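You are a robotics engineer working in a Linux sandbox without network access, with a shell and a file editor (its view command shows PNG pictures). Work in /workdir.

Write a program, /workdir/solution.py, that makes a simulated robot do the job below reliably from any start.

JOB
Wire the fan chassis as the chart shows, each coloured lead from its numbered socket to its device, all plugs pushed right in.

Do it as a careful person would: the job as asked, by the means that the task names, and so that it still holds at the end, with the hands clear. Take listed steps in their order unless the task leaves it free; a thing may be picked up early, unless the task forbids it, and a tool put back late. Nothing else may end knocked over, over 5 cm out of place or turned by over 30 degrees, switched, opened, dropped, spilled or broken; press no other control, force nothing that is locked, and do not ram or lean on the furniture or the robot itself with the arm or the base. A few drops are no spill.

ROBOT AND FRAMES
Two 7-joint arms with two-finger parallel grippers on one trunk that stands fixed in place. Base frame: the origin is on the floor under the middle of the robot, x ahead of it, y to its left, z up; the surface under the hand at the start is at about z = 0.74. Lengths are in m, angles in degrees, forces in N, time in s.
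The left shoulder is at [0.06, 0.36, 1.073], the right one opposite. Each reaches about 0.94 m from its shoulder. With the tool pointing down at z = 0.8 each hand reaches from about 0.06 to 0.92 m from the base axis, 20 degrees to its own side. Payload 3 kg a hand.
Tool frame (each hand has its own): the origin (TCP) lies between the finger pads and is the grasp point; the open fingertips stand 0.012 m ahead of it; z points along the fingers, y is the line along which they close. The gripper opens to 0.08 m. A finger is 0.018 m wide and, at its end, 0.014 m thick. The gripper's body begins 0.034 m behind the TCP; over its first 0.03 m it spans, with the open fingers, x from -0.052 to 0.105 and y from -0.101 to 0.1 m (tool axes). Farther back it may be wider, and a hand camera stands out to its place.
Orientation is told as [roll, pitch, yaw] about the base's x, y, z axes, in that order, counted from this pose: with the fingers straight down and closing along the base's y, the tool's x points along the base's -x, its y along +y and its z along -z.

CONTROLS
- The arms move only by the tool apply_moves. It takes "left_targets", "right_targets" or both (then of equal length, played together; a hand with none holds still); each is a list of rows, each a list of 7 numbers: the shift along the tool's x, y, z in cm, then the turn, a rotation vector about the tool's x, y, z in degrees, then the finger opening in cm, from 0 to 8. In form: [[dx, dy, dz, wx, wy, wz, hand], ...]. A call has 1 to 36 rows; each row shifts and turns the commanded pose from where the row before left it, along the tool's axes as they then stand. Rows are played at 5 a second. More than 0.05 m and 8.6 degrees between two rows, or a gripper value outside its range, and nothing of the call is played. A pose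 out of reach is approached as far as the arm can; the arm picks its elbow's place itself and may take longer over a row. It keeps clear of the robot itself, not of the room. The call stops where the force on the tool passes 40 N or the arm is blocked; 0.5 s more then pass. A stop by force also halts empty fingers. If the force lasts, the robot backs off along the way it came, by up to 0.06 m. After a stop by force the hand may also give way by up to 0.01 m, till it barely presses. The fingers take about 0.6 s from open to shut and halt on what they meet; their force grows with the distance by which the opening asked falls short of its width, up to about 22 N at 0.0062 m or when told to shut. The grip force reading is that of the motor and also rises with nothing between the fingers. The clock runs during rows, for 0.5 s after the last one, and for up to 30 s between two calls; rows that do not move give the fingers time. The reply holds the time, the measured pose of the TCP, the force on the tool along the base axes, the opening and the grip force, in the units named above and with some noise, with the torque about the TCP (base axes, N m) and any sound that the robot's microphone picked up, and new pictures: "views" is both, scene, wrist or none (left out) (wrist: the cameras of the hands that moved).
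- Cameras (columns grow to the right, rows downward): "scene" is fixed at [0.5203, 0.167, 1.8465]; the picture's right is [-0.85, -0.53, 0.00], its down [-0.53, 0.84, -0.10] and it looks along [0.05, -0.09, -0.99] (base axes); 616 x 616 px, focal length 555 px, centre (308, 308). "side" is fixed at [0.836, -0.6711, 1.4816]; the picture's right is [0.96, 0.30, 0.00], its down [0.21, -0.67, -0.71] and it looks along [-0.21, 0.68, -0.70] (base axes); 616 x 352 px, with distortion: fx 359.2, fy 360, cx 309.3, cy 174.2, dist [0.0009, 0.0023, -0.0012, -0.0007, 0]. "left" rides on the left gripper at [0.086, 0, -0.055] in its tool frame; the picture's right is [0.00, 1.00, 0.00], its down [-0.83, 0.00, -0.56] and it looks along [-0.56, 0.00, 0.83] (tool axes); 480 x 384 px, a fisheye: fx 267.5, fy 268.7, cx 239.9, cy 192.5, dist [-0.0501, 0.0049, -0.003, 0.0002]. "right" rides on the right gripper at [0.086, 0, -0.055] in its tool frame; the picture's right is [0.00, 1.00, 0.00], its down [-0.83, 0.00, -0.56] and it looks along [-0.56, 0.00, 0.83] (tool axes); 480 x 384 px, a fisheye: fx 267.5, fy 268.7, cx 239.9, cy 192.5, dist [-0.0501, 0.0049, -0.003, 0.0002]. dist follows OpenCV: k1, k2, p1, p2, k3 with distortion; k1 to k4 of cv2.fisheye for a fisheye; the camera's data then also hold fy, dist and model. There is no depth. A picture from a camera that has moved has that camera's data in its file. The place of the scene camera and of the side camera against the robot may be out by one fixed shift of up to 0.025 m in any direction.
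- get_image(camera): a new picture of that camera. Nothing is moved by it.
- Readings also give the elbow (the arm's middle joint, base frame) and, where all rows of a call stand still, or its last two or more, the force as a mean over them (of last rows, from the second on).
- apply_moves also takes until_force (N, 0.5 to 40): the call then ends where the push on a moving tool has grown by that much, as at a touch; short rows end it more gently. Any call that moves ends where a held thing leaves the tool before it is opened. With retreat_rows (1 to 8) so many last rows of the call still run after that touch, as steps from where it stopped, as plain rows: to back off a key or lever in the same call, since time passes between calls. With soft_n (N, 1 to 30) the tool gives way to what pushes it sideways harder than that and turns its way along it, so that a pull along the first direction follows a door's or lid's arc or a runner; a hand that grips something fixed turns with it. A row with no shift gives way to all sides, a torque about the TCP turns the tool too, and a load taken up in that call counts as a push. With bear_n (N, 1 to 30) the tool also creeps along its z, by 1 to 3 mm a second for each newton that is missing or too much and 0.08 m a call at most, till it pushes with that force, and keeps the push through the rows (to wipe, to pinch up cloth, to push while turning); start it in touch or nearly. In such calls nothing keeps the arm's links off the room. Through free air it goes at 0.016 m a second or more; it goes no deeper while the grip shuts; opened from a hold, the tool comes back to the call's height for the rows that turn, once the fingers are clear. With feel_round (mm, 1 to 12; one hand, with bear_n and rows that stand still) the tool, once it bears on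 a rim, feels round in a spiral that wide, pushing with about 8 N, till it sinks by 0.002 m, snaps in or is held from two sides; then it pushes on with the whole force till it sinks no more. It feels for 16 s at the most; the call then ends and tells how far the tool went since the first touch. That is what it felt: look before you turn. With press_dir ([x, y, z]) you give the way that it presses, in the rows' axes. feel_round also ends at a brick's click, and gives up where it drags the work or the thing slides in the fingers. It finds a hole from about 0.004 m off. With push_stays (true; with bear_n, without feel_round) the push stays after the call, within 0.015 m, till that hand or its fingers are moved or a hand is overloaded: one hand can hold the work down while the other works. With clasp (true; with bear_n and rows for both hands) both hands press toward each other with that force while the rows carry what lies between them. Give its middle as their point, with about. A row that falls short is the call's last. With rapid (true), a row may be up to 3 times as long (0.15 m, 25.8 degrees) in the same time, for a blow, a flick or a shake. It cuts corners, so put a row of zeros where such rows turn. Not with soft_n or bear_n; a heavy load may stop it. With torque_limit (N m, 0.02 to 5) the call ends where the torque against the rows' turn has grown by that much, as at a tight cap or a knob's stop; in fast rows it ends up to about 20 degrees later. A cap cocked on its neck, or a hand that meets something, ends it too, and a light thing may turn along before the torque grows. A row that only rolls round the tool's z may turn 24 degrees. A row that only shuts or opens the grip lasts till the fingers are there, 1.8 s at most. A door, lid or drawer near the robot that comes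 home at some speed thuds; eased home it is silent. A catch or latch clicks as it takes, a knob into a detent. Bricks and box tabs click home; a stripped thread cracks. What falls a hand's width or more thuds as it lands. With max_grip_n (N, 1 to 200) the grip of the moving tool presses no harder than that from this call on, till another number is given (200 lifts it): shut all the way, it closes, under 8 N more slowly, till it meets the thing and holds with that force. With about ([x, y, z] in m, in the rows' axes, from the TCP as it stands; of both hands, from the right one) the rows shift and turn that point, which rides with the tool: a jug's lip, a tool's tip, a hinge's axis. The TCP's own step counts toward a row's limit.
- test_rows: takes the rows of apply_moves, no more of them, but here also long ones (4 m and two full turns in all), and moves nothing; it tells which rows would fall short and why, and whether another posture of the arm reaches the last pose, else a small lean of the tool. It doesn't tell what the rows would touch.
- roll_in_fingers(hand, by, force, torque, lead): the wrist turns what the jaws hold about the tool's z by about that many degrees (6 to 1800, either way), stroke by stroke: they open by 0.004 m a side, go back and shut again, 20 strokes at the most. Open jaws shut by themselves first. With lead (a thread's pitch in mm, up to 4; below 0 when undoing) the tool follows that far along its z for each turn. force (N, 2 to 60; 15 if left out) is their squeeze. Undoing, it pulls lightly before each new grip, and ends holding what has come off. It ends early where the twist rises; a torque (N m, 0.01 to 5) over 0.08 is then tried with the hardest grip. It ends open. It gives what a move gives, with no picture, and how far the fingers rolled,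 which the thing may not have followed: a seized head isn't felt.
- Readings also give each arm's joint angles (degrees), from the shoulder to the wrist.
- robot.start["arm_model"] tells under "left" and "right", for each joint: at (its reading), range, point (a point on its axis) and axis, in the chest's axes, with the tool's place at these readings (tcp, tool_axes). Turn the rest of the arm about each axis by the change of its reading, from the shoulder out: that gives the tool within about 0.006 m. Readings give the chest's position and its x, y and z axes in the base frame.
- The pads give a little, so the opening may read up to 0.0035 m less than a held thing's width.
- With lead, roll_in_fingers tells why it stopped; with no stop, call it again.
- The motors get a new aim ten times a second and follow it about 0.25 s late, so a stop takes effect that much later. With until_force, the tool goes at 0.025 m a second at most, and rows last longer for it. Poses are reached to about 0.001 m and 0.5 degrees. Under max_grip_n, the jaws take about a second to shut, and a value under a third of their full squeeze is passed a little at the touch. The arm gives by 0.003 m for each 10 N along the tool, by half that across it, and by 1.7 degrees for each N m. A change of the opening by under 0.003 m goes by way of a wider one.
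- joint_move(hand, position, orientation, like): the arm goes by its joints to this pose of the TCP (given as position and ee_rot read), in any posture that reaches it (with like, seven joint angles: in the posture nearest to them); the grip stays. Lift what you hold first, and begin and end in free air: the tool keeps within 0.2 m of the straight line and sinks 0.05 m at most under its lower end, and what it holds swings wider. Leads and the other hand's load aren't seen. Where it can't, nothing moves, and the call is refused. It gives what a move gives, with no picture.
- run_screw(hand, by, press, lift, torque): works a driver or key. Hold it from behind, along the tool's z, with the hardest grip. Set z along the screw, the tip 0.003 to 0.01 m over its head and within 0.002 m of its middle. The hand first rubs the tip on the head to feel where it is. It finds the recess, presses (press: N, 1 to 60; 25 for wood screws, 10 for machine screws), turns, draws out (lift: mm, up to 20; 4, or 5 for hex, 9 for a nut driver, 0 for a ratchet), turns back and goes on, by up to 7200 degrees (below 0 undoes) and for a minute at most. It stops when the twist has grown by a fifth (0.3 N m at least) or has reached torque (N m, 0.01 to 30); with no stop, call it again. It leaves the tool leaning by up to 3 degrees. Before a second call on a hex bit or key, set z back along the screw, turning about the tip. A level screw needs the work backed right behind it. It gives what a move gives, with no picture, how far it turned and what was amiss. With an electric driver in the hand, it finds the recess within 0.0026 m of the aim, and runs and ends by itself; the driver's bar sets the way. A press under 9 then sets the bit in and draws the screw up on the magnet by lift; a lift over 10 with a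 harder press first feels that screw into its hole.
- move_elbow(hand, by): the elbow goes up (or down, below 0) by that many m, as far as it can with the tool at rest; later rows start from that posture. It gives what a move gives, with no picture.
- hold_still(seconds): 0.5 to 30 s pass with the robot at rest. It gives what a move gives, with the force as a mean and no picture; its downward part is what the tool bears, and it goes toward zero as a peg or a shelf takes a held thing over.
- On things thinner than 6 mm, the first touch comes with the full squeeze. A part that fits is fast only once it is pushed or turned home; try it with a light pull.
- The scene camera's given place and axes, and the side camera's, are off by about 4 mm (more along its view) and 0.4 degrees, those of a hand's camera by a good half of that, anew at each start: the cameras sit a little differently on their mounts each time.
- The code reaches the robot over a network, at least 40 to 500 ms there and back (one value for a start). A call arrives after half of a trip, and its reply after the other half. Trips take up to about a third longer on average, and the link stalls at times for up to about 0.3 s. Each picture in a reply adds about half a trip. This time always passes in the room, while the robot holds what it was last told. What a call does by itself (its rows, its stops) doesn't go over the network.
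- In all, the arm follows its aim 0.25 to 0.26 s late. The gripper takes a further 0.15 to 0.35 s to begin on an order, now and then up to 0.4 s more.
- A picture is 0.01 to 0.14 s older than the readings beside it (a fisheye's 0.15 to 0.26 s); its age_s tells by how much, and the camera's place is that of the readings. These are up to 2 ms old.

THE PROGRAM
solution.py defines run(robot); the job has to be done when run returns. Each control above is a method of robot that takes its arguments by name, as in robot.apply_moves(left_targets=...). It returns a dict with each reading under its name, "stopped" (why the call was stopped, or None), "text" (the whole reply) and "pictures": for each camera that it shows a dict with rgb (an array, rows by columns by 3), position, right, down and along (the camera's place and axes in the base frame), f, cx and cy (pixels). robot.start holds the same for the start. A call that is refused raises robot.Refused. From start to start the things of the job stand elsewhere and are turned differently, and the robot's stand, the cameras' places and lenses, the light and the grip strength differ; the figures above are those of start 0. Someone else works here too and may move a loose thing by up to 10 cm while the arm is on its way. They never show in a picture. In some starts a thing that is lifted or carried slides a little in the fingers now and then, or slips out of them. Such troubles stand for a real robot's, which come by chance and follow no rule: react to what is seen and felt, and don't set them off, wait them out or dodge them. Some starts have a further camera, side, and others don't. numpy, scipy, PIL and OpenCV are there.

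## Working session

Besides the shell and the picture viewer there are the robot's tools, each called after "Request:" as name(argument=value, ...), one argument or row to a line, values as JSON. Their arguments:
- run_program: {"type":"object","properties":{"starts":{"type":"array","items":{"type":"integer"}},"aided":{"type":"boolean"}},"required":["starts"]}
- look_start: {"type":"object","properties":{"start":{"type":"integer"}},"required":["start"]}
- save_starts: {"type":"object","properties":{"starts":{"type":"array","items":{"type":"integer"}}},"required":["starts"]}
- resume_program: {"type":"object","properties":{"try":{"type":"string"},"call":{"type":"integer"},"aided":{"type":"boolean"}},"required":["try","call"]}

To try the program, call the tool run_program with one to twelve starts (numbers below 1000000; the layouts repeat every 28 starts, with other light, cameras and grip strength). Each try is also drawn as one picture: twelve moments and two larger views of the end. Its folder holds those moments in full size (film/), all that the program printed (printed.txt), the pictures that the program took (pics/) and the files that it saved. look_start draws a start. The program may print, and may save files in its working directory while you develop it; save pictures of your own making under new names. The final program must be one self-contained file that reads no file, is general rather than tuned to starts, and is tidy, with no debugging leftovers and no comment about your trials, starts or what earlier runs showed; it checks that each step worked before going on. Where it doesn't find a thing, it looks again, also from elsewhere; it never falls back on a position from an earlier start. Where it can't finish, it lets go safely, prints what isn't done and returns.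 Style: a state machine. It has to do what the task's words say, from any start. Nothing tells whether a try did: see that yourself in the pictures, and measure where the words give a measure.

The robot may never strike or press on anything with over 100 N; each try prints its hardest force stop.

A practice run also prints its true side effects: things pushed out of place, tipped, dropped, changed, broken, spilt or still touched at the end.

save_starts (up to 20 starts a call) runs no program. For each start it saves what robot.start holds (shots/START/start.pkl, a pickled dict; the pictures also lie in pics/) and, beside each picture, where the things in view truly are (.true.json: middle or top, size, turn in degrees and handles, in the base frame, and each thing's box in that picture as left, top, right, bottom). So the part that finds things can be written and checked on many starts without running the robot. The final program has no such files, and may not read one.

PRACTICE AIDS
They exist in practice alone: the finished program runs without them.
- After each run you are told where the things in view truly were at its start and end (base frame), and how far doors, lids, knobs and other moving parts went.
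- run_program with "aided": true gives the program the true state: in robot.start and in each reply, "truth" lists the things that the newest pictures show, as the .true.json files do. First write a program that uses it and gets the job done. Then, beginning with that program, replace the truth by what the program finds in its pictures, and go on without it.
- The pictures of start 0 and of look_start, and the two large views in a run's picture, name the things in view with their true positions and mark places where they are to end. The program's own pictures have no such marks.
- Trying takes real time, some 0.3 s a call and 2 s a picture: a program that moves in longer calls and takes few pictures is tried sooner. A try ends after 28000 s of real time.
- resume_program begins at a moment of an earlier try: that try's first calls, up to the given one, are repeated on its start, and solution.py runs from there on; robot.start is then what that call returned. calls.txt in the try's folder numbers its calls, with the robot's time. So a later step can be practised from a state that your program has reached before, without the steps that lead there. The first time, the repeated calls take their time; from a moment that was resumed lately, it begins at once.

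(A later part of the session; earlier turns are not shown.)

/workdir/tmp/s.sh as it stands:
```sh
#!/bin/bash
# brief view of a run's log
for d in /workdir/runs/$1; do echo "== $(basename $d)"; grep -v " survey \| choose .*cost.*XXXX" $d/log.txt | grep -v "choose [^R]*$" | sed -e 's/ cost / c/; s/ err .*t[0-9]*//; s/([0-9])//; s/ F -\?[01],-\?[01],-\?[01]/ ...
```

```bash
cd /workdir; ls; ls runs | tail -20; wc -l src/*; tmp/s.sh 021_start49
```

```text
__pycache__
pics
runs
shots
solution.py
src
start0
tmp
018_start3
018_start6
018_start8
019_start8
020_start36
020_start41
020_start42
020_start43
020_start45
020_start46
020_start47
020_start48
021_start42
021_start49
021_start50
021_start51
021_start52
021_start53
021_start54
021_start55
  123 src/00_head.py
  204 src/10_view.py
  141 src/20_chassis.py
  211 src/30_plugs.py
  156 src/40_arms.py
  251 src/50_bench.py
  365 src/60_plan.py
  384 src/70_machine.py
 1835 total
== 021_start49
[4] 14s approach yellow 15,-7,-100->for red right p8 r0 s180 b1 h0 c3.7
[8] 22s take w 14.0 tip -1.0,0.0,-3.1 p 8 sh -1.00
[11] 51s hoist 13,-49,120 w14.0
[14] 56s lay_down 13,-49,120
[19] 73s approach black 19,5,-88->for red right p8 r0 s180 b1 h0 c3.8
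[23] 80s take w 13.9 tip -1.0,0.0,-3.1 p 8 sh -1.00
[26] 110s hoist 16,-56,120 w13.8
[29] 115s lay_down 16,-56,120
[35] 134s approach red 8,41,82->1 left p8 r0 s0 b1 h0 c3.1
[39] 142s take w 14.2 tip -1.0,0.0,-2.5 p 8 sh -1.00
[43] 174s hoist 15,6,-90 w14.2
[45] 179s aim w 14.2 tip -2.5,0.0,-2.7 p 3 sh 1.00 dc -0.0,1.8
[47] 185s enter -1.4,-0.4,0.0!  snap
[54] 205s approach red 15,31,88->24 V left p8 r0 s0 b1 h0 c0.1
[58] 213s take w 13.9 tip 0.2,0.0,-2.5 p 7 sh 1.00
[60] 219s aim w 13.9 tip 0.1,-0.0,-2.5 p 8 sh 1.00 dc -0.0,1.2
[62] 225s enter -0.2,0.2,-0.2!  snap
[67] 243s approach blue 20,-39,-120->2 left p8 r0 s0 b1 h0 c3.4 REACH
[67] Setback in APPROACH: a hand fell short of its goal
[71] 260s approach blue 20,-40,-121->2 left p8 r0 s0 b1 h0 c3.4 REACH
[71] Setback in APPROACH: a hand fell short of its goal
[75] 277s approach blue 20,-39,-121->2 left p8 r0 s0 b1 h0 c3.4 REACH
[75] Setback in APPROACH: a hand fell short of its goal
[76] 278s let_go  REACH
[80] 297s approach blue 20,-40,-120->2 left p8 r0 s0 b1 h0 c3.4 REACH
[80] Setback in APPROACH: a hand fell short of its goal
[84] 314s approach blue 20,-39,-120->2 left p8 r0 s0 b1 h0 c3.4 REACH
[84] Setback in APPROACH: a hand fell short of its goal
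[88] 330s approach blue 20,-40,-121->2 left p8 r0 s0 b1 h0 c3.4 REACH
[88] Setback in APPROACH: a hand fell short of its goal
[93] 350s approach blue 20,-40,-121->2 left p8 r0 s0 b1 h0 c3.4 REACH
[93] Setback in APPROACH: a hand fell short of its goal
[98] 369s approach blue 21,-39,-121->2 left p8 r0 s0 b1 h0 c3.4 REACH
[98] Setback in APPROACH: a hand fell short of its goal
[102] 386s approach blue 20,-39,-121->2 left p8 r0 s0 b1 h0 c3.4 REACH
[102] Setback in APPROACH: a hand fell short of its goal
[106] 402s approach blue 20,-40,-120->2 left p8 r0 s0 b1 h0 c3.4 REACH
[106] Setback in APPROACH: a hand fell short of its goal
[111] 420s approach blue 20,-40,-120->2 left p8 r0 s0 b1 h0 c3.4 REACH
[111] Setback in APPROACH: a hand fell short of its goal
[112] 421s let_go  REACH
[115] 437s approach blue 20,-39,-121->2 left p8 r0 s0 b1 h0 c3.4 REACH
[115] Setback in APPROACH: a hand fell short of its goal
[119] 454s approach blue 20,-39,-120->2 left p8 r0 s0 b1 h0 c3.4 REACH
[119] Setback in APPROACH: a hand fell short of its goal
[123] 472s approach blue 20,-39,-120->2 left p8 r0 s0 b1 h0 c3.4 REACH
[123] Setback in APPROACH: a hand fell short of its goal
[127] 488s approach blue 21,-39,-121->2 left p8 r0 s0 b1 h0 c3.4 REACH
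[127] Setback in APPROACH: a hand fell short of its goal
[131] 506s approach blue 20,-40,-121->2 left p8 r0 s0 b1 h0 c3.4 REACH
[131] Setback in APPROACH: a hand fell short of its goal
[136] 525s approach blue 20,-40,-121->2 left p8 r0 s0 b1 h0 c3.4 REACH
[136] Setback in APPROACH: a hand fell short of its goal
[140] 541s approach blue 20,-40,-120->2 left p8 r0 s0 b1 h0 c3.4 REACH
[140] Setback in APPROACH: a hand fell short of its goal
[144] 558s approach blue 20,-39,-120->2 left p8 r0 s0 b1 h0 c3.4 REACH
[144] Setback in APPROACH: a hand fell short of its goal
[148] 574s approach blue 20,-39,-120->2 left p8 r0 s0 b1 h0 c3.4 REACH
[148] Setback in APPROACH: a hand fell short of its goal
[152] 592s approach blue 20,-40,-121->2 left p8 r0 s0 b1 h0 c3.4 REACH
[152] Setback in APPROACH: a hand fell short of its goal
[157] 611s approach blue 20,-40,-120->2 left p8 r0 s0 b1 h0 c3.4 REACH
[157] Setback in APPROACH: a hand fell short of its goal
[158] Not done: the blue lead isn't right in socket 2.
[158] Not done: the blue lead isn't right in socket FAN A.
[158] Not done: the white lead isn't right in socket 3.
[158] Not done: the white lead isn't right in socket TEMP.
[158] Not done: the yellow lead isn't right in socket 4.
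[158] Not done: the yellow lead isn't right in socket LAMP.
[158] Not done: the black lead isn't right in socket 5.
[158] Not done: the black lead isn't right in socket FAN B.
[158] 612s finish .
```

```bash
cd /workdir; cat src/00_head.py src/60_plan.py
```

```text
"""Wire the fan chassis: five leads, each from its numbered socket to its device.

A state machine surveys the bench with both hand cameras, chooses a plug, looks at it closely and
takes it. Then it either pushes the plug home or hoists the whole lead and lays it out elsewhere:
out of the way, within reach of the other hand, or straight in front of its sockets. Of leads that
cross, the topmost is moved first, and no lead is plugged in over a loose one.

Poses are 4 x 4 matrices in the base frame. The chassis frame has its origin in socket 3, x into
the sockets, y to the left, z up. A plug's frame has its origin in the middle of the coloured
body, x toward the nose, y across the wide side.
"""
import itertools
import re
from collections import Counter
from contextlib import suppress
from dataclasses import dataclass, field, replace
from enum import Enum, auto
from functools import cache, cached_property

import cv2
import numpy as np
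from scipy import ndimage, sparse
from scipy.optimize import least_squares
from scipy.sparse.csgraph import dijkstra
from scipy.spatial import KDTree
from scipy.spatial.transform import Rotation

CHART = {"red": ("1", "24 V"), "blue": ("2", "FAN A"), "white": ("3", "TEMP"),
         "yellow": ("4", "LAMP"), "black": ("5", "FAN B")}
SOCKETS = {"FAN A": 0.240, "24 V": 0.148, "1": 0.072, "2": 0.036, "3": 0.0, "4": -0.036,
           "5": -0.072, "TEMP": -0.138, "LAMP": -0.193, "FAN B": -0.266}
BENCH_Z = 0.74
SOCKET_HEIGHT = 0.040

# Boxes are (lowest corner, highest corner).
CHASSIS_BOXES = np.array([
    [(-0.004, -0.314, -0.040), (0.116, 0.296, -0.028)],   # base plate
    [(0.000, -0.296, -0.040), (0.116, 0.270, 0.027)],     # controller and devices
    [(0.017, -0.211, -0.040), (0.053, -0.175, 0.054)],    # lamp
    [(0.070, -0.306, -0.040), (0.116, -0.226, 0.054)],    # fan B
    [(0.070, 0.200, -0.040), (0.116, 0.280, 0.054)]])     # fan A
PLUG_BODY = np.array([(-0.012, -0.0075, -0.006), (0.012, 0.0075, 0.006)])
PLUG_NOSE = np.array([(0.012, -0.005, -0.003), (0.022, 0.005, 0.003)])
PLUG_HULL = np.array([(-0.020, -0.0075, -0.006), (0.022, 0.0075, 0.006)])
FINGER_TIP, FINGER_HALF_WIDTH, FINGER_THICKNESS = 0.012, 0.009, 0.014
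CABLE_THICKNESS = 0.004
LEAD_SPAN = 0.32   # from plug to plug of a straight lead


# ---------------------------------------------------------------- geometry

def pose(place=(0, 0, 0), yaw=0.0, pitch=0.0, roll=0.0):
    matrix = np.eye(4)
    matrix[:3, :3] = Rotation.from_euler("xyz", [roll, pitch, yaw], degrees=True).as_matrix()
    matrix[:3, 3] = place
    return matrix


FINGERS_DOWN = np.diag([-1.0, 1.0, -1.0, 1.0])
inverse = np.linalg.inv


def tool_pose(place, yaw=0.0, pitch=0.0, roll=0.0):
    return pose(place, yaw, pitch, roll) @ FINGERS_DOWN


def transform(frame, points):
    return np.asarray(points, float) @ frame[:3, :3].T + frame[:3, 3]


def raised(frame, by):
    return pose((0, 0, by)) @ frame


def level(frame):
    """A plug's pose as if it lay flat on the bench."""
    return pose((*frame[:2, 3], BENCH_Z + PLUG_BODY[1, 2]), heading(frame))


def heading(frame):
    return float(np.degrees(np.arctan2(frame[1, 0], frame[0, 0])))


def wrap(angle, middle=0.0):
    return (angle - middle + 180) % 360 - 180 + middle


def unit(vectors):
    return vectors / np.maximum(np.linalg.norm(vectors, axis=-1, keepdims=True), 1e-12)


def dot(a, b):
    return (a * b).sum(-1, keepdims=True)


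def apart(a, b):
    return float(np.linalg.norm(a[:3, 3] - b[:3, 3]))


def grid(*axes):
    """All combinations of the given coordinates, one in each row."""
    return np.stack(np.meshgrid(*axes, indexing="ij"), -1).reshape(-1, len(axes)).astype(float)


def corners(box):
    return grid(*np.transpose(box))


def box_distance(points, box):
    """Signed distance of points from a box."""
    outside = np.maximum(box[0] - points, points - box[1])
    return np.linalg.norm(np.maximum(outside, 0), axis=-1) + np.minimum(outside.max(-1), 0)


def ramp(value, zero, one):
    return np.clip((value - zero) / (one - zero), 0, 1)


def peak_offset(before, top, after):
    """Where a parabola through three evenly spaced values peaks, from the middle one."""
    return np.clip(0.5 * (after - before) / np.maximum(2 * top - before - after, 1e-9), -1, 1)


# ---------------------------------------------------------------- planning

LANE = 0.15        # distance from the chassis's front at which a lead is laid out for plugging in
HOVER = 0.06       # height of a carried plug over the bench
# A plug's way from where its lead hangs clear down to where that lies straight: behind its place, and above it.
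LAYING_WAY = ((0.29, 0.40), (0.28, 0.31), (0.19, 0.26), (0.09, 0.18), (0.012, HOVER))
HOISTING_WAY = ((0.09, 0.19), (0.23, 0.30), (0.23, 0.40))
STAND_OFF = 0.042  # how far out a plug is held for the last look at its socket
SPRING_OPENING = 0.05   # lets a plug that its cable swings round go free of the fingers
MARGIN = 0.002
MAX_LEAN = 25      # with more, the body of a held plug hides its nose from the camera
MAX_MOVES = 5      # of one lead, to make room for others
HAND_OVER_COST, REGRASP_COST, RAKING_COST = 1.5, 3.0, 7.0


def with_tips_at(z, tool, opening):
    return raised(tool, z - transform(tool, finger_points(opening))[:, 2].min())


@dataclass(frozen=True)
class Grasp:
    """A way to take a plug by its sides, with the ends of the fingers."""
    pitch: float            # leaning back over the cable, which adds reach
    roll: float = 0         # leaning sideways, which lifts one end of the hand over the chassis
    skew: float = 0         # turned against the plug, which the closing fingers then swing round
    back: float = 0.001     # behind the middle of the plug's body
    play: float = 0.0045    # room between the plug and each open finger
    high: bool = False      # above any cable that lies beside the plug

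    @cached_property
    def cost(self):
        shallow = ramp(transform(self.on_plug, (0, 0, FINGER_TIP))[2], 0.002, 0.007)
        return (max(0.03 * (self.pitch - 8), 0.05 * (8 - self.pitch)) + 0.08 * abs(self.roll) + 0.02 * abs(wrap(2 * self.skew) / 2)
                + 100 * self.back + 200 * (0.0045 - self.play) + 0.15 * self.high + 3 * shallow
                + 0.5 * (self.skew > 90))

    def likeness(self, other):
        return 0.5 + 0.7 * (self.skew == other.skew) + 0.7 * (self.back == other.back) + (self.pitch == other.pitch)

    @cached_property
    def opening(self):
        skew = np.radians(self.skew)
        return 2 * (PLUG_BODY[1, 1] / abs(np.cos(skew)) + FINGER_HALF_WIDTH * abs(np.tan(skew)) + self.play)

    @cached_property
    def on_plug(self):
        """The tool in the plug's frame."""
        tool = pose((-self.back, 0, 0), self.skew, 0, self.roll) @ tool_pose((0, 0, 0), 0, -self.pitch)
        height = 0 if self.roll else CABLE_THICKNESS - 0.00005 * self.pitch if self.high else 0.0016
        return with_tips_at(PLUG_BODY[0, 2] + height, tool @ pose((0, 0, -FINGER_TIP)), self.opening)

    @cached_property
    def holding(self):
        """The tool in the plug's frame, once the plug has settled between the fingers."""
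        return replace(self, roll=0, skew=180 * round(self.skew / 180), high=self.high or self.roll != 0).on_plug


GRASPS = sorted((grasp for grasp in itertools.starmap(Grasp, itertools.product(
    (0, 8, 15, 22, 28), (0, -8, 8, -12, 12, -15, 15), (0, -15, 15, -30, 30, 180, 155, 205),
    (0.001, 0.005), (0.0045, 0.0025), (False, True))) if not (grasp.roll and grasp.high)),
    key=lambda grasp: grasp.cost)
PLAIN_GRASPS = [Grasp(pitch, back=0.002) for pitch in (8, 15)]
# The poses, in the chassis frame, that are considered for laying a hoisted plug down.
SPOTS = (np.array([pose(place) for place in grid(np.arange(-0.285, 0.16, 0.015), np.arange(-0.75, 0.751, 0.025),
                                                 [PLUG_BODY[1, 2] - SOCKET_HEIGHT])])[:, None]
         @ np.array([pose(yaw=yaw) for yaw in range(0, 360, 10)])).reshape(-1, 4, 4)


@dataclass
class Errand:
    """A plug, the socket it belongs in, and how it is to be taken or raked into the open."""
    plug: Plug
    socket: str
    room_for: str = None   # the lead that this one is only moved out of the way of
    cost: float = np.inf
    arm: Arm = None
    tool: np.ndarray = None
    grasp: Grasp = None
    stroke: np.ndarray = None

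    @property
    def partner(self):
        return next(name for name in CHART[self.plug.colour] if name != self.socket)

    @property
    def side(self):
        """1 for the left one of the lead's two sockets, -1 for the right one."""
        return 1 if SOCKETS[self.socket] > SOCKETS[self.partner] else -1

    @property
    def other_colours(self):
        return [colour for colour in CHART if colour != self.plug.colour]


def lean(holding):
    """How far the tool leans back over the cable of the plug that it holds."""
    return np.degrees(np.arcsin(holding[0, 2]))


class Planner:
    def __init__(self, bench, arms):
        self.bench, self.arms = bench, arms
        self.tried = []
        self.failed_pushes = Counter()
        self.moves = Counter()

    def own_arm(self, errand):
        """The arm on the side where a loose lead's device is."""
        return next(arm for arm in self.arms.both if arm.sign != errand.side)

    def swing(self, errand, plug):
        """By how much a plug is turned from its socket, counted the way that leaves no loop in the cable."""
        return wrap(heading(self.bench.local(plug)), 120 * errand.side)

    def turns_freely(self, errand, arm, plug, goal, holding):
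        """Whether the wrist can take a held plug to a goal the way round that its cable needs."""
        wrist = arm.coordinates(goal @ holding)[3] - arm.coordinates(plug @ holding)[3]
        return abs(wrist - self.swing(errand, goal) + self.swing(errand, plug)) < 90

    def off_lane(self, errand, place, other_end):
        """How far a lead lies from where it can be drawn straight to its socket; negative if it can."""
        to_lane = np.diag([-1, -errand.side, 1, 1]) @ inverse(self.bench.in_socket(errand.socket, SEATED))
        place, other_end = (transform(to_lane, points)[..., :2] for points in (place, other_end))
        return np.max([box_distance(place, np.array([(0.1, -0.05), (0.3, 0.18)])),
                       0.125 - other_end[..., 0], place[..., 1] + 0.26 - other_end[..., 1]], 0)

    def is_ready(self, errand):
        """Whether the errand's plug can go into its socket from where it lies."""
        return not errand.room_for and (self.bench.begun(errand.plug.colour) or self.off_lane(
            errand, errand.plug.pose[:3, 3], self.bench.other_end(errand.plug)) < 0)

    def can_insert(self, errand, arm, plug, holding, spare=0.0):
        """Whether an arm that holds the plug this way can bring it from where it is right into its socket."""
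        seated, before = (self.bench.in_socket(errand.socket, out) for out in (0, STAND_OFF))
        return (holding[0, 0] < 0 and lean(holding) < MAX_LEAN
                and arm.reaches(seated @ holding, spare) and arm.reaches(before @ holding)
                and self.turns_freely(errand, arm, plug, seated, holding)
                and self.bench.clearance(seated @ holding, 0.020, errand.plug) > spare / 4)

    def insertion_cost(self, errand, arm, plug, holding):
        """Near its full stretch or its greatest lean, an arm can't make up for a plug that pivots in the fingers."""
        if not self.can_insert(errand, arm, plug, holding, 0.006):
            return np.inf
        stretch, _ = arm.posture(self.bench.in_socket(errand.socket) @ holding)
        strain = 2 * ramp(stretch, 0.675, 0.705) + ramp(lean(holding), 15, MAX_LEAN)
        return min(strain + self.failed_pushes[errand.socket, arm], 2.2)

    def onward_cost(self, errand, plug):
        """What it costs at best to take a plug from the bench into its socket."""
        return min([REGRASP_COST] + [grasp.cost + self.insertion_cost(errand, arm, plug, grasp.holding)
                                     for arm in self.arms.both for grasp in PLAIN_GRASPS
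                                     if arm.reaches(plug @ grasp.on_plug, 0.02)])

    def tried_before(self, errand):
        """Earlier errands after which this plug still lay in the same place."""
        return [old for old in self.tried
                if old.plug.colour == errand.plug.colour and apart(old.plug.pose, errand.plug.pose) < 0.015]

    def with_grasp(self, errand, laying_costs):
        """The errand with its cheapest arm and grasp; its cost is infinite if there is none.

        `laying_costs` names the arms to consider, and what it costs if one has to lay the lead down again.
        """
        bench, plug, best = self.bench, level(errand.plug.pose), replace(errand, cost=np.inf)
        failed = [old.grasp for old in self.tried_before(errand) if old.grasp]
        buried, ready = 10 * bench.cover(plug, errand.other_colours), self.is_ready(errand)
        for grasp in GRASPS:
            cost = buried + grasp.cost + sum(grasp.likeness(old) for old in failed)
            tool = plug @ grasp.on_plug
            arms = [arm for arm, laying in laying_costs.items()
                    if cost + (0 if ready else REGRASP_COST + laying) < best.cost and arm.reaches(tool, 0.003)]
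            if not arms or bench.clearance(tool, grasp.opening, errand.plug) < MARGIN:
                continue
            cost += (3 if grasp.high else 8) * bench.clutter_under(tool, grasp.opening, errand.other_colours)
            for arm in arms:
                onward = REGRASP_COST + laying_costs[arm]
                if ready:
                    onward = min(onward, self.insertion_cost(errand, arm, tool @ inverse(grasp.holding), grasp.holding))
                total = cost + onward + 0.3 * ramp(arm.posture(tool)[0], 0.45, 0.7)
                if total < best.cost:
                    best = replace(errand, cost=total, arm=arm, tool=tool, grasp=grasp)
        return best

    def with_stroke(self, errand):
        """The errand with the cheapest stroke of the shut fingers that rakes its plug into the open."""
        bench, plug, best = self.bench, level(errand.plug.pose), replace(errand, cost=np.inf)
        failed = [old.tool for old in self.tried_before(errand) if not old.grasp]
        for back, side, skew, length in grid((0.012, 0.03, 0.05, 0.07), (-1, 1), (0, -25, 25), (0.04, 0.06, 0.08)):
            gap = 0.021 + FINGER_THICKNESS * abs(np.tan(np.radians(skew)))
            tips = plug @ pose((-back, side * gap, 0), 90 * side + skew)
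            tool = with_tips_at(BENCH_Z + 0.001, tips @ tool_pose((0, 0, 0), 0, -20) @ pose((0, 0, -FINGER_TIP)), 0)
            stroke = -length * tips[:3, 0]
            goal = pose(stroke * (1 - 0.005 / length)) @ plug
            if bench.clearance(tool, 0) < MARGIN or bench.clearance(pose(stroke) @ tool, 0, errand.plug) < 0:
                continue
            swept = transform(tips, grid(-gap - np.arange(0.012, length, 0.002), (-0.014, 0, 0.014), [-0.003]))
            cost = (RAKING_COST + 15 * back + 0.01 * abs(skew) + sum(1 + 2 * (apart(old, tool) < 0.012) for old in failed)
                    + 20 * abs(bench.local(goal)[0, 3] + 0.14) + self.edge_cost(goal[0, 3])
                    + 6 * bench.clutter_under(tool, 0, CHART) + 400 * length * bench.clutter(swept, errand.other_colours)
                    + 3 * bench.clutter(transform(goal, AROUND_PLUG), errand.other_colours))
            for arm in self.arms.both:
                total = cost + 0.3 * ramp(arm.posture(tool)[0], 0.45, 0.7)
                if total < best.cost and arm.reaches(tool, 0.003) and arm.reaches(pose(stroke) @ tool):
                    best = replace(errand, cost=total, arm=arm, tool=tool, stroke=stroke)
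        return best

    def in_the_way(self, colour):
        """The loose leads that have to be moved before one can be wired, with those that lie across them."""
        bench = self.bench
        movable = {other for other in bench.courses if not bench.begun(other)
                   and sum(self.moves[other, arm] for arm in self.arms.both) < MAX_MOVES}
        found = {other for other in movable - {colour} if bench.intrusion(bench.courses[other], colour).max() > 0}
        while more := movable & {top for other in found | {colour} for top in bench.on_top_of(other)} - found:
            found |= more
        return found

    def best_errand(self, colour, room_for):
        """The cheapest way to take one of a lead's plugs, or else to rake one free."""
        bench = self.bench
        errands = [Errand(plug, bench.free_sockets(colour)[0], room_for) for plug in bench.loose if plug.colour == colour]
        laying_costs = dict.fromkeys(self.arms.both, 0)
        if not bench.begun(colour):
            helper = self.arms.other(self.own_arm(errands[0]))
            if room_for or self.lane_place(errands[0], helper, PLAIN_GRASPS[0].holding) is None:
                laying_costs[helper] = HAND_OVER_COST
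            laying_costs[helper] += self.moves[colour, helper]
        options = [self.with_grasp(errand, laying_costs) for errand in errands]
        if min(option.cost for option in options) > RAKING_COST:
            options += [self.with_stroke(errand) for errand in errands]
        return min(options, key=lambda option: option.cost + 5 * ramp(option.plug.score, 1.6, 0.4))

    def next_errand(self):
        """What to do toward wiring the lead that is begun, or that the fewest others hinder; None if nothing."""
        bench = self.bench
        hindering = {colour: self.in_the_way(colour) for colour in bench.courses}
        for colour in sorted(hindering, key=lambda colour: (not bench.begun(colour), len(hindering[colour]))):
            cover = {other: 15 * sum(bench.on_top_of(other).values()) for other in sorted(hindering[colour])}
            errand = min((self.best_errand(other, colour) for other in cover), default=None,
                         key=lambda errand: errand.cost + cover[errand.plug.colour])
            if errand is None or errand.cost == np.inf:
                errand = self.best_errand(colour, None)
            if errand.cost < np.inf:
                return errand
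        return None

    def reseating(self, socket, out):
        """The errand that takes hold of a plug which stands out of its socket."""
        plug = self.bench.inserted[socket]
        plug.pose = self.bench.in_socket(socket, out)
        errands = [Errand(plug, socket, None, grasp.cost, arm, plug.pose @ grasp.on_plug, grasp)
                   for arm in self.arms.both for grasp in PLAIN_GRASPS]
        return min(errands, key=lambda e: e.cost + self.insertion_cost(e, e.arm, plug.pose, e.grasp.holding))

    def freeing_place(self, errand, plug, holding):
        """Where to draw a plug before it is lifted, if its cable is pinched by the chassis or another lies on it."""
        bench, course, places = self.bench, self.bench.courses[errand.plug.colour], []
        gaps = box_distance(transform(inverse(bench.chassis), course), CHASSIS_BOXES[0])
        if gaps.min() < 0.003 and not bench.begun(errand.plug.colour):
            pinch = course[np.argmin(gaps)]
            places = [pose(pinch, swing) @ pose(-pinch) @ plug @ pose((0.04, 0, 0.012)) for swing in (-30, 30)]
            places.sort(key=lambda place: bench.local(place)[0, 3])
        elif bench.cover(level(errand.plug.pose), errand.other_colours) > 0.02:
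            places = [plug @ pose((-0.03, 0, 0.002))]
        return next((place for place in places if errand.arm.reaches(place @ holding)
                     and bench.clearance(place @ holding, errand.arm.width, errand.plug) > 0), None)

    def hoisting_way(self, errand, plug):
        """The tool's way up and back over the cable, which peels the lead off the bench."""
        back = (self.bench.other_end(errand.plug) - plug[:3, 3]) * (1, 1, 0)
        back /= max(np.linalg.norm(back), LEAD_SPAN)
        return [errand.arm.shifted(errand.arm.tool, behind * back + (0, 0, level(plug)[2, 3] + height - plug[2, 3]))
                for behind, height in HOISTING_WAY]

    def layable(self, arm, holding, spots):
        """Those of some poses in the chassis frame that an arm can lay a hoisted plug in, with points along the lead."""
        spots = self.bench.chassis @ spots
        first, last = (spots @ (pose((-behind, 0, height)) @ holding) for behind, height in (LAYING_WAY[0], (0, 0)))
        spots = spots[arm.reaches(first, 0.003) & arm.reaches(last, 0.005)
                      & (np.abs(arm.posture(first)[1] - arm.posture(last)[1]) < 90)]
        return spots, spots[:, None, :3, 3] + np.linspace(0.02, -LEAD_SPAN - 0.02, 19)[:, None] * spots[:, None, :3, 0]

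    def edge_cost(self, x):
        return 30 * ramp(x - self.bench.edge, 0.07, 0) ** 3

    def cheapest(self, errand, holding, spots, costs, further_cost=lambda spot: 0):
        """The cheapest spot at which the hand keeps clear of the chassis and of other plugs, or None."""
        best, best_cost = None, 25
        for index in np.argsort(costs)[:300]:
            if costs[index] >= best_cost:
                break
            if self.bench.clearance(spots[index] @ holding, SPRING_OPENING, errand.plug) > 0.006:
                cost = costs[index] + further_cost(spots[index])
                if cost < best_cost:
                    best, best_cost = spots[index], cost
        return best

    def lane_place(self, errand, arm, holding):
        """Where to lay a hoisted plug so that it can go straight on into its socket, or None."""
        bench = self.bench
        off_best = inverse(bench.local(bench.lying(LANE, SOCKETS[errand.socket], 87 * errand.side))) @ SPOTS
        near = (off_best[:, 0, 0] > 0.9) & (np.linalg.norm(off_best[:, :2, 3], axis=1) < 0.2)
        spots, lines = self.layable(arm, holding, SPOTS[near])
        room, _ = bench.map.room(bench.courses[errand.plug.colour])
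        off_best = inverse(bench.lying(LANE, SOCKETS[errand.socket], 87 * errand.side)) @ spots
        costs = (np.where(self.off_lane(errand, lines[:, 1], lines[:, -2]) < -0.012, 0, np.inf)
                 + 3 * np.linalg.norm(off_best[:, :2, 3], axis=1) + np.abs(off_best[:, 1, 0])
                 + 3 * ramp(room[bench.map.cells(lines[:, -7:])].min(1), 0.04, 0) + self.edge_cost(lines[..., 0].min(1)))

        def further_cost(spot):
            crowded = 3 * ramp(room[bench.map.cells(spot[:3, 3])], 0.04, 0)
            return min(self.insertion_cost(errand, arm, spot, holding), 1 + crowded + self.onward_cost(errand, spot))

        return self.cheapest(errand, holding, spots, costs, further_cost)

    def waiting_place(self, errand, arm, holding):
        """Where to lay a hoisted plug for its own arm to take: that arm keeps clear of other leads' lanes."""
        bench, colour, own_arm = self.bench, errand.plug.colour, self.own_arm(errand)
        spots, lines = self.layable(arm, holding, SPOTS)
        room, elbow_room = (image[bench.map.cells(lines)] for image in bench.map.room(bench.courses[colour]))
        retaking = [np.where(own_arm.reaches(spots @ (end @ PLAIN_GRASPS[0].on_plug), 0.025, 15), 0, 10)
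                    + 3 * ramp(room[:, index], 0.04, 0) + 3 * ramp(elbow_room[:, index], 0.115, 0.07)
                    for index, end in ((1, pose()), (-2, FAR_END))]
        costs = (np.min(retaking, 0) + 0.05 * np.max(retaking, 0) + self.edge_cost(lines[..., 0].min(1))
                 + 3 * ramp(room, 0.05, 0).mean(1) + 2 * ramp(room[:, (1, -2)], 0.03, 0).sum(1)
                 + 20 * ramp(elbow_room.min(1), 0.05, 0) + 8 * ramp(elbow_room[:, 1], 0.115, 0.07)
                 + np.linalg.norm(lines[:, 9] - bench.lying(LANE, 0.4 * own_arm.sign, 0)[:3, 3], axis=1))
        if arm is own_arm:
            costs += 6 * ramp(room.min(1), 0.035, 0.005)
            for other in set(bench.waiting) - {colour}:
                costs += (8 if other == errand.room_for else 2) * ramp(bench.intrusion(lines, other).max(1), -0.035, 0)
        return self.cheapest(errand, holding, spots, costs)

    def resting_place(self, errand, plug, holding):
        """Where to lay a plug that can't be pushed in as it is held, so that it can be taken better."""
        arm, bench, best, best_cost = errand.arm, self.bench, level(errand.plug.pose), np.inf
        for swing, distance, aside in grid((85, 55, 115), np.arange(0.12, 0.25, 0.02), np.arange(-0.2, 0.21, 0.025)):
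            spot = bench.lying(distance, SOCKETS[errand.socket] + aside * errand.side, swing * errand.side)
            cost = 0.02 * abs(swing - 85) + self.edge_cost(spot[0, 3])
            if bench.begun(errand.plug.colour):
                slack = LEAD_SPAN - 0.04 - apart(spot, bench.in_socket(errand.partner))
                cost += 10 * slack if slack > 0 else np.inf
            else:
                cost += 20 * abs(aside - 0.025) + 10 * abs(distance - LANE)
            if (cost < best_cost and arm.reaches(spot @ holding, 0.005)
                    and self.turns_freely(errand, arm, plug, spot, holding)
                    and bench.clearance(spot @ holding, SPRING_OPENING, errand.plug) > 0.006):
                cost += (10 * bench.clutter(transform(spot, AROUND_PLUG), errand.other_colours)
                         + 0.7 * sum(self.onward_cost(errand, spot @ pose(yaw=spring)) for spring in (-15, 15)))
                if cost < best_cost:
                    best, best_cost = spot, cost
        return best

    def route(self, errand, plug, goal):
        """The way of a carried plug whose cable trails on the bench, from above where it is to above the goal."""
        bench, side, swing = self.bench, errand.side, self.swing(errand, plug)
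        (x, y), goal_y = bench.local(plug)[:2, 3], bench.local(goal)[1, 3]
        way = [plug] + [bench.lying(0.09, y, swing)] * int(-x < 0.06)
        if bench.begun(errand.plug.colour):
            if abs(swing) > 165:
                way.append(bench.lying(0.2, SOCKETS[errand.partner] + 0.12 * side, 125 * side))
        elif side * (goal_y - y) > 0.05:
            way.append(bench.lying(LANE, goal_y - 0.03 * side, 80 * side))
        return [raised(frame, level(frame)[2, 3] + HOVER - frame[2, 3]) for frame in (*way, goal)]
```

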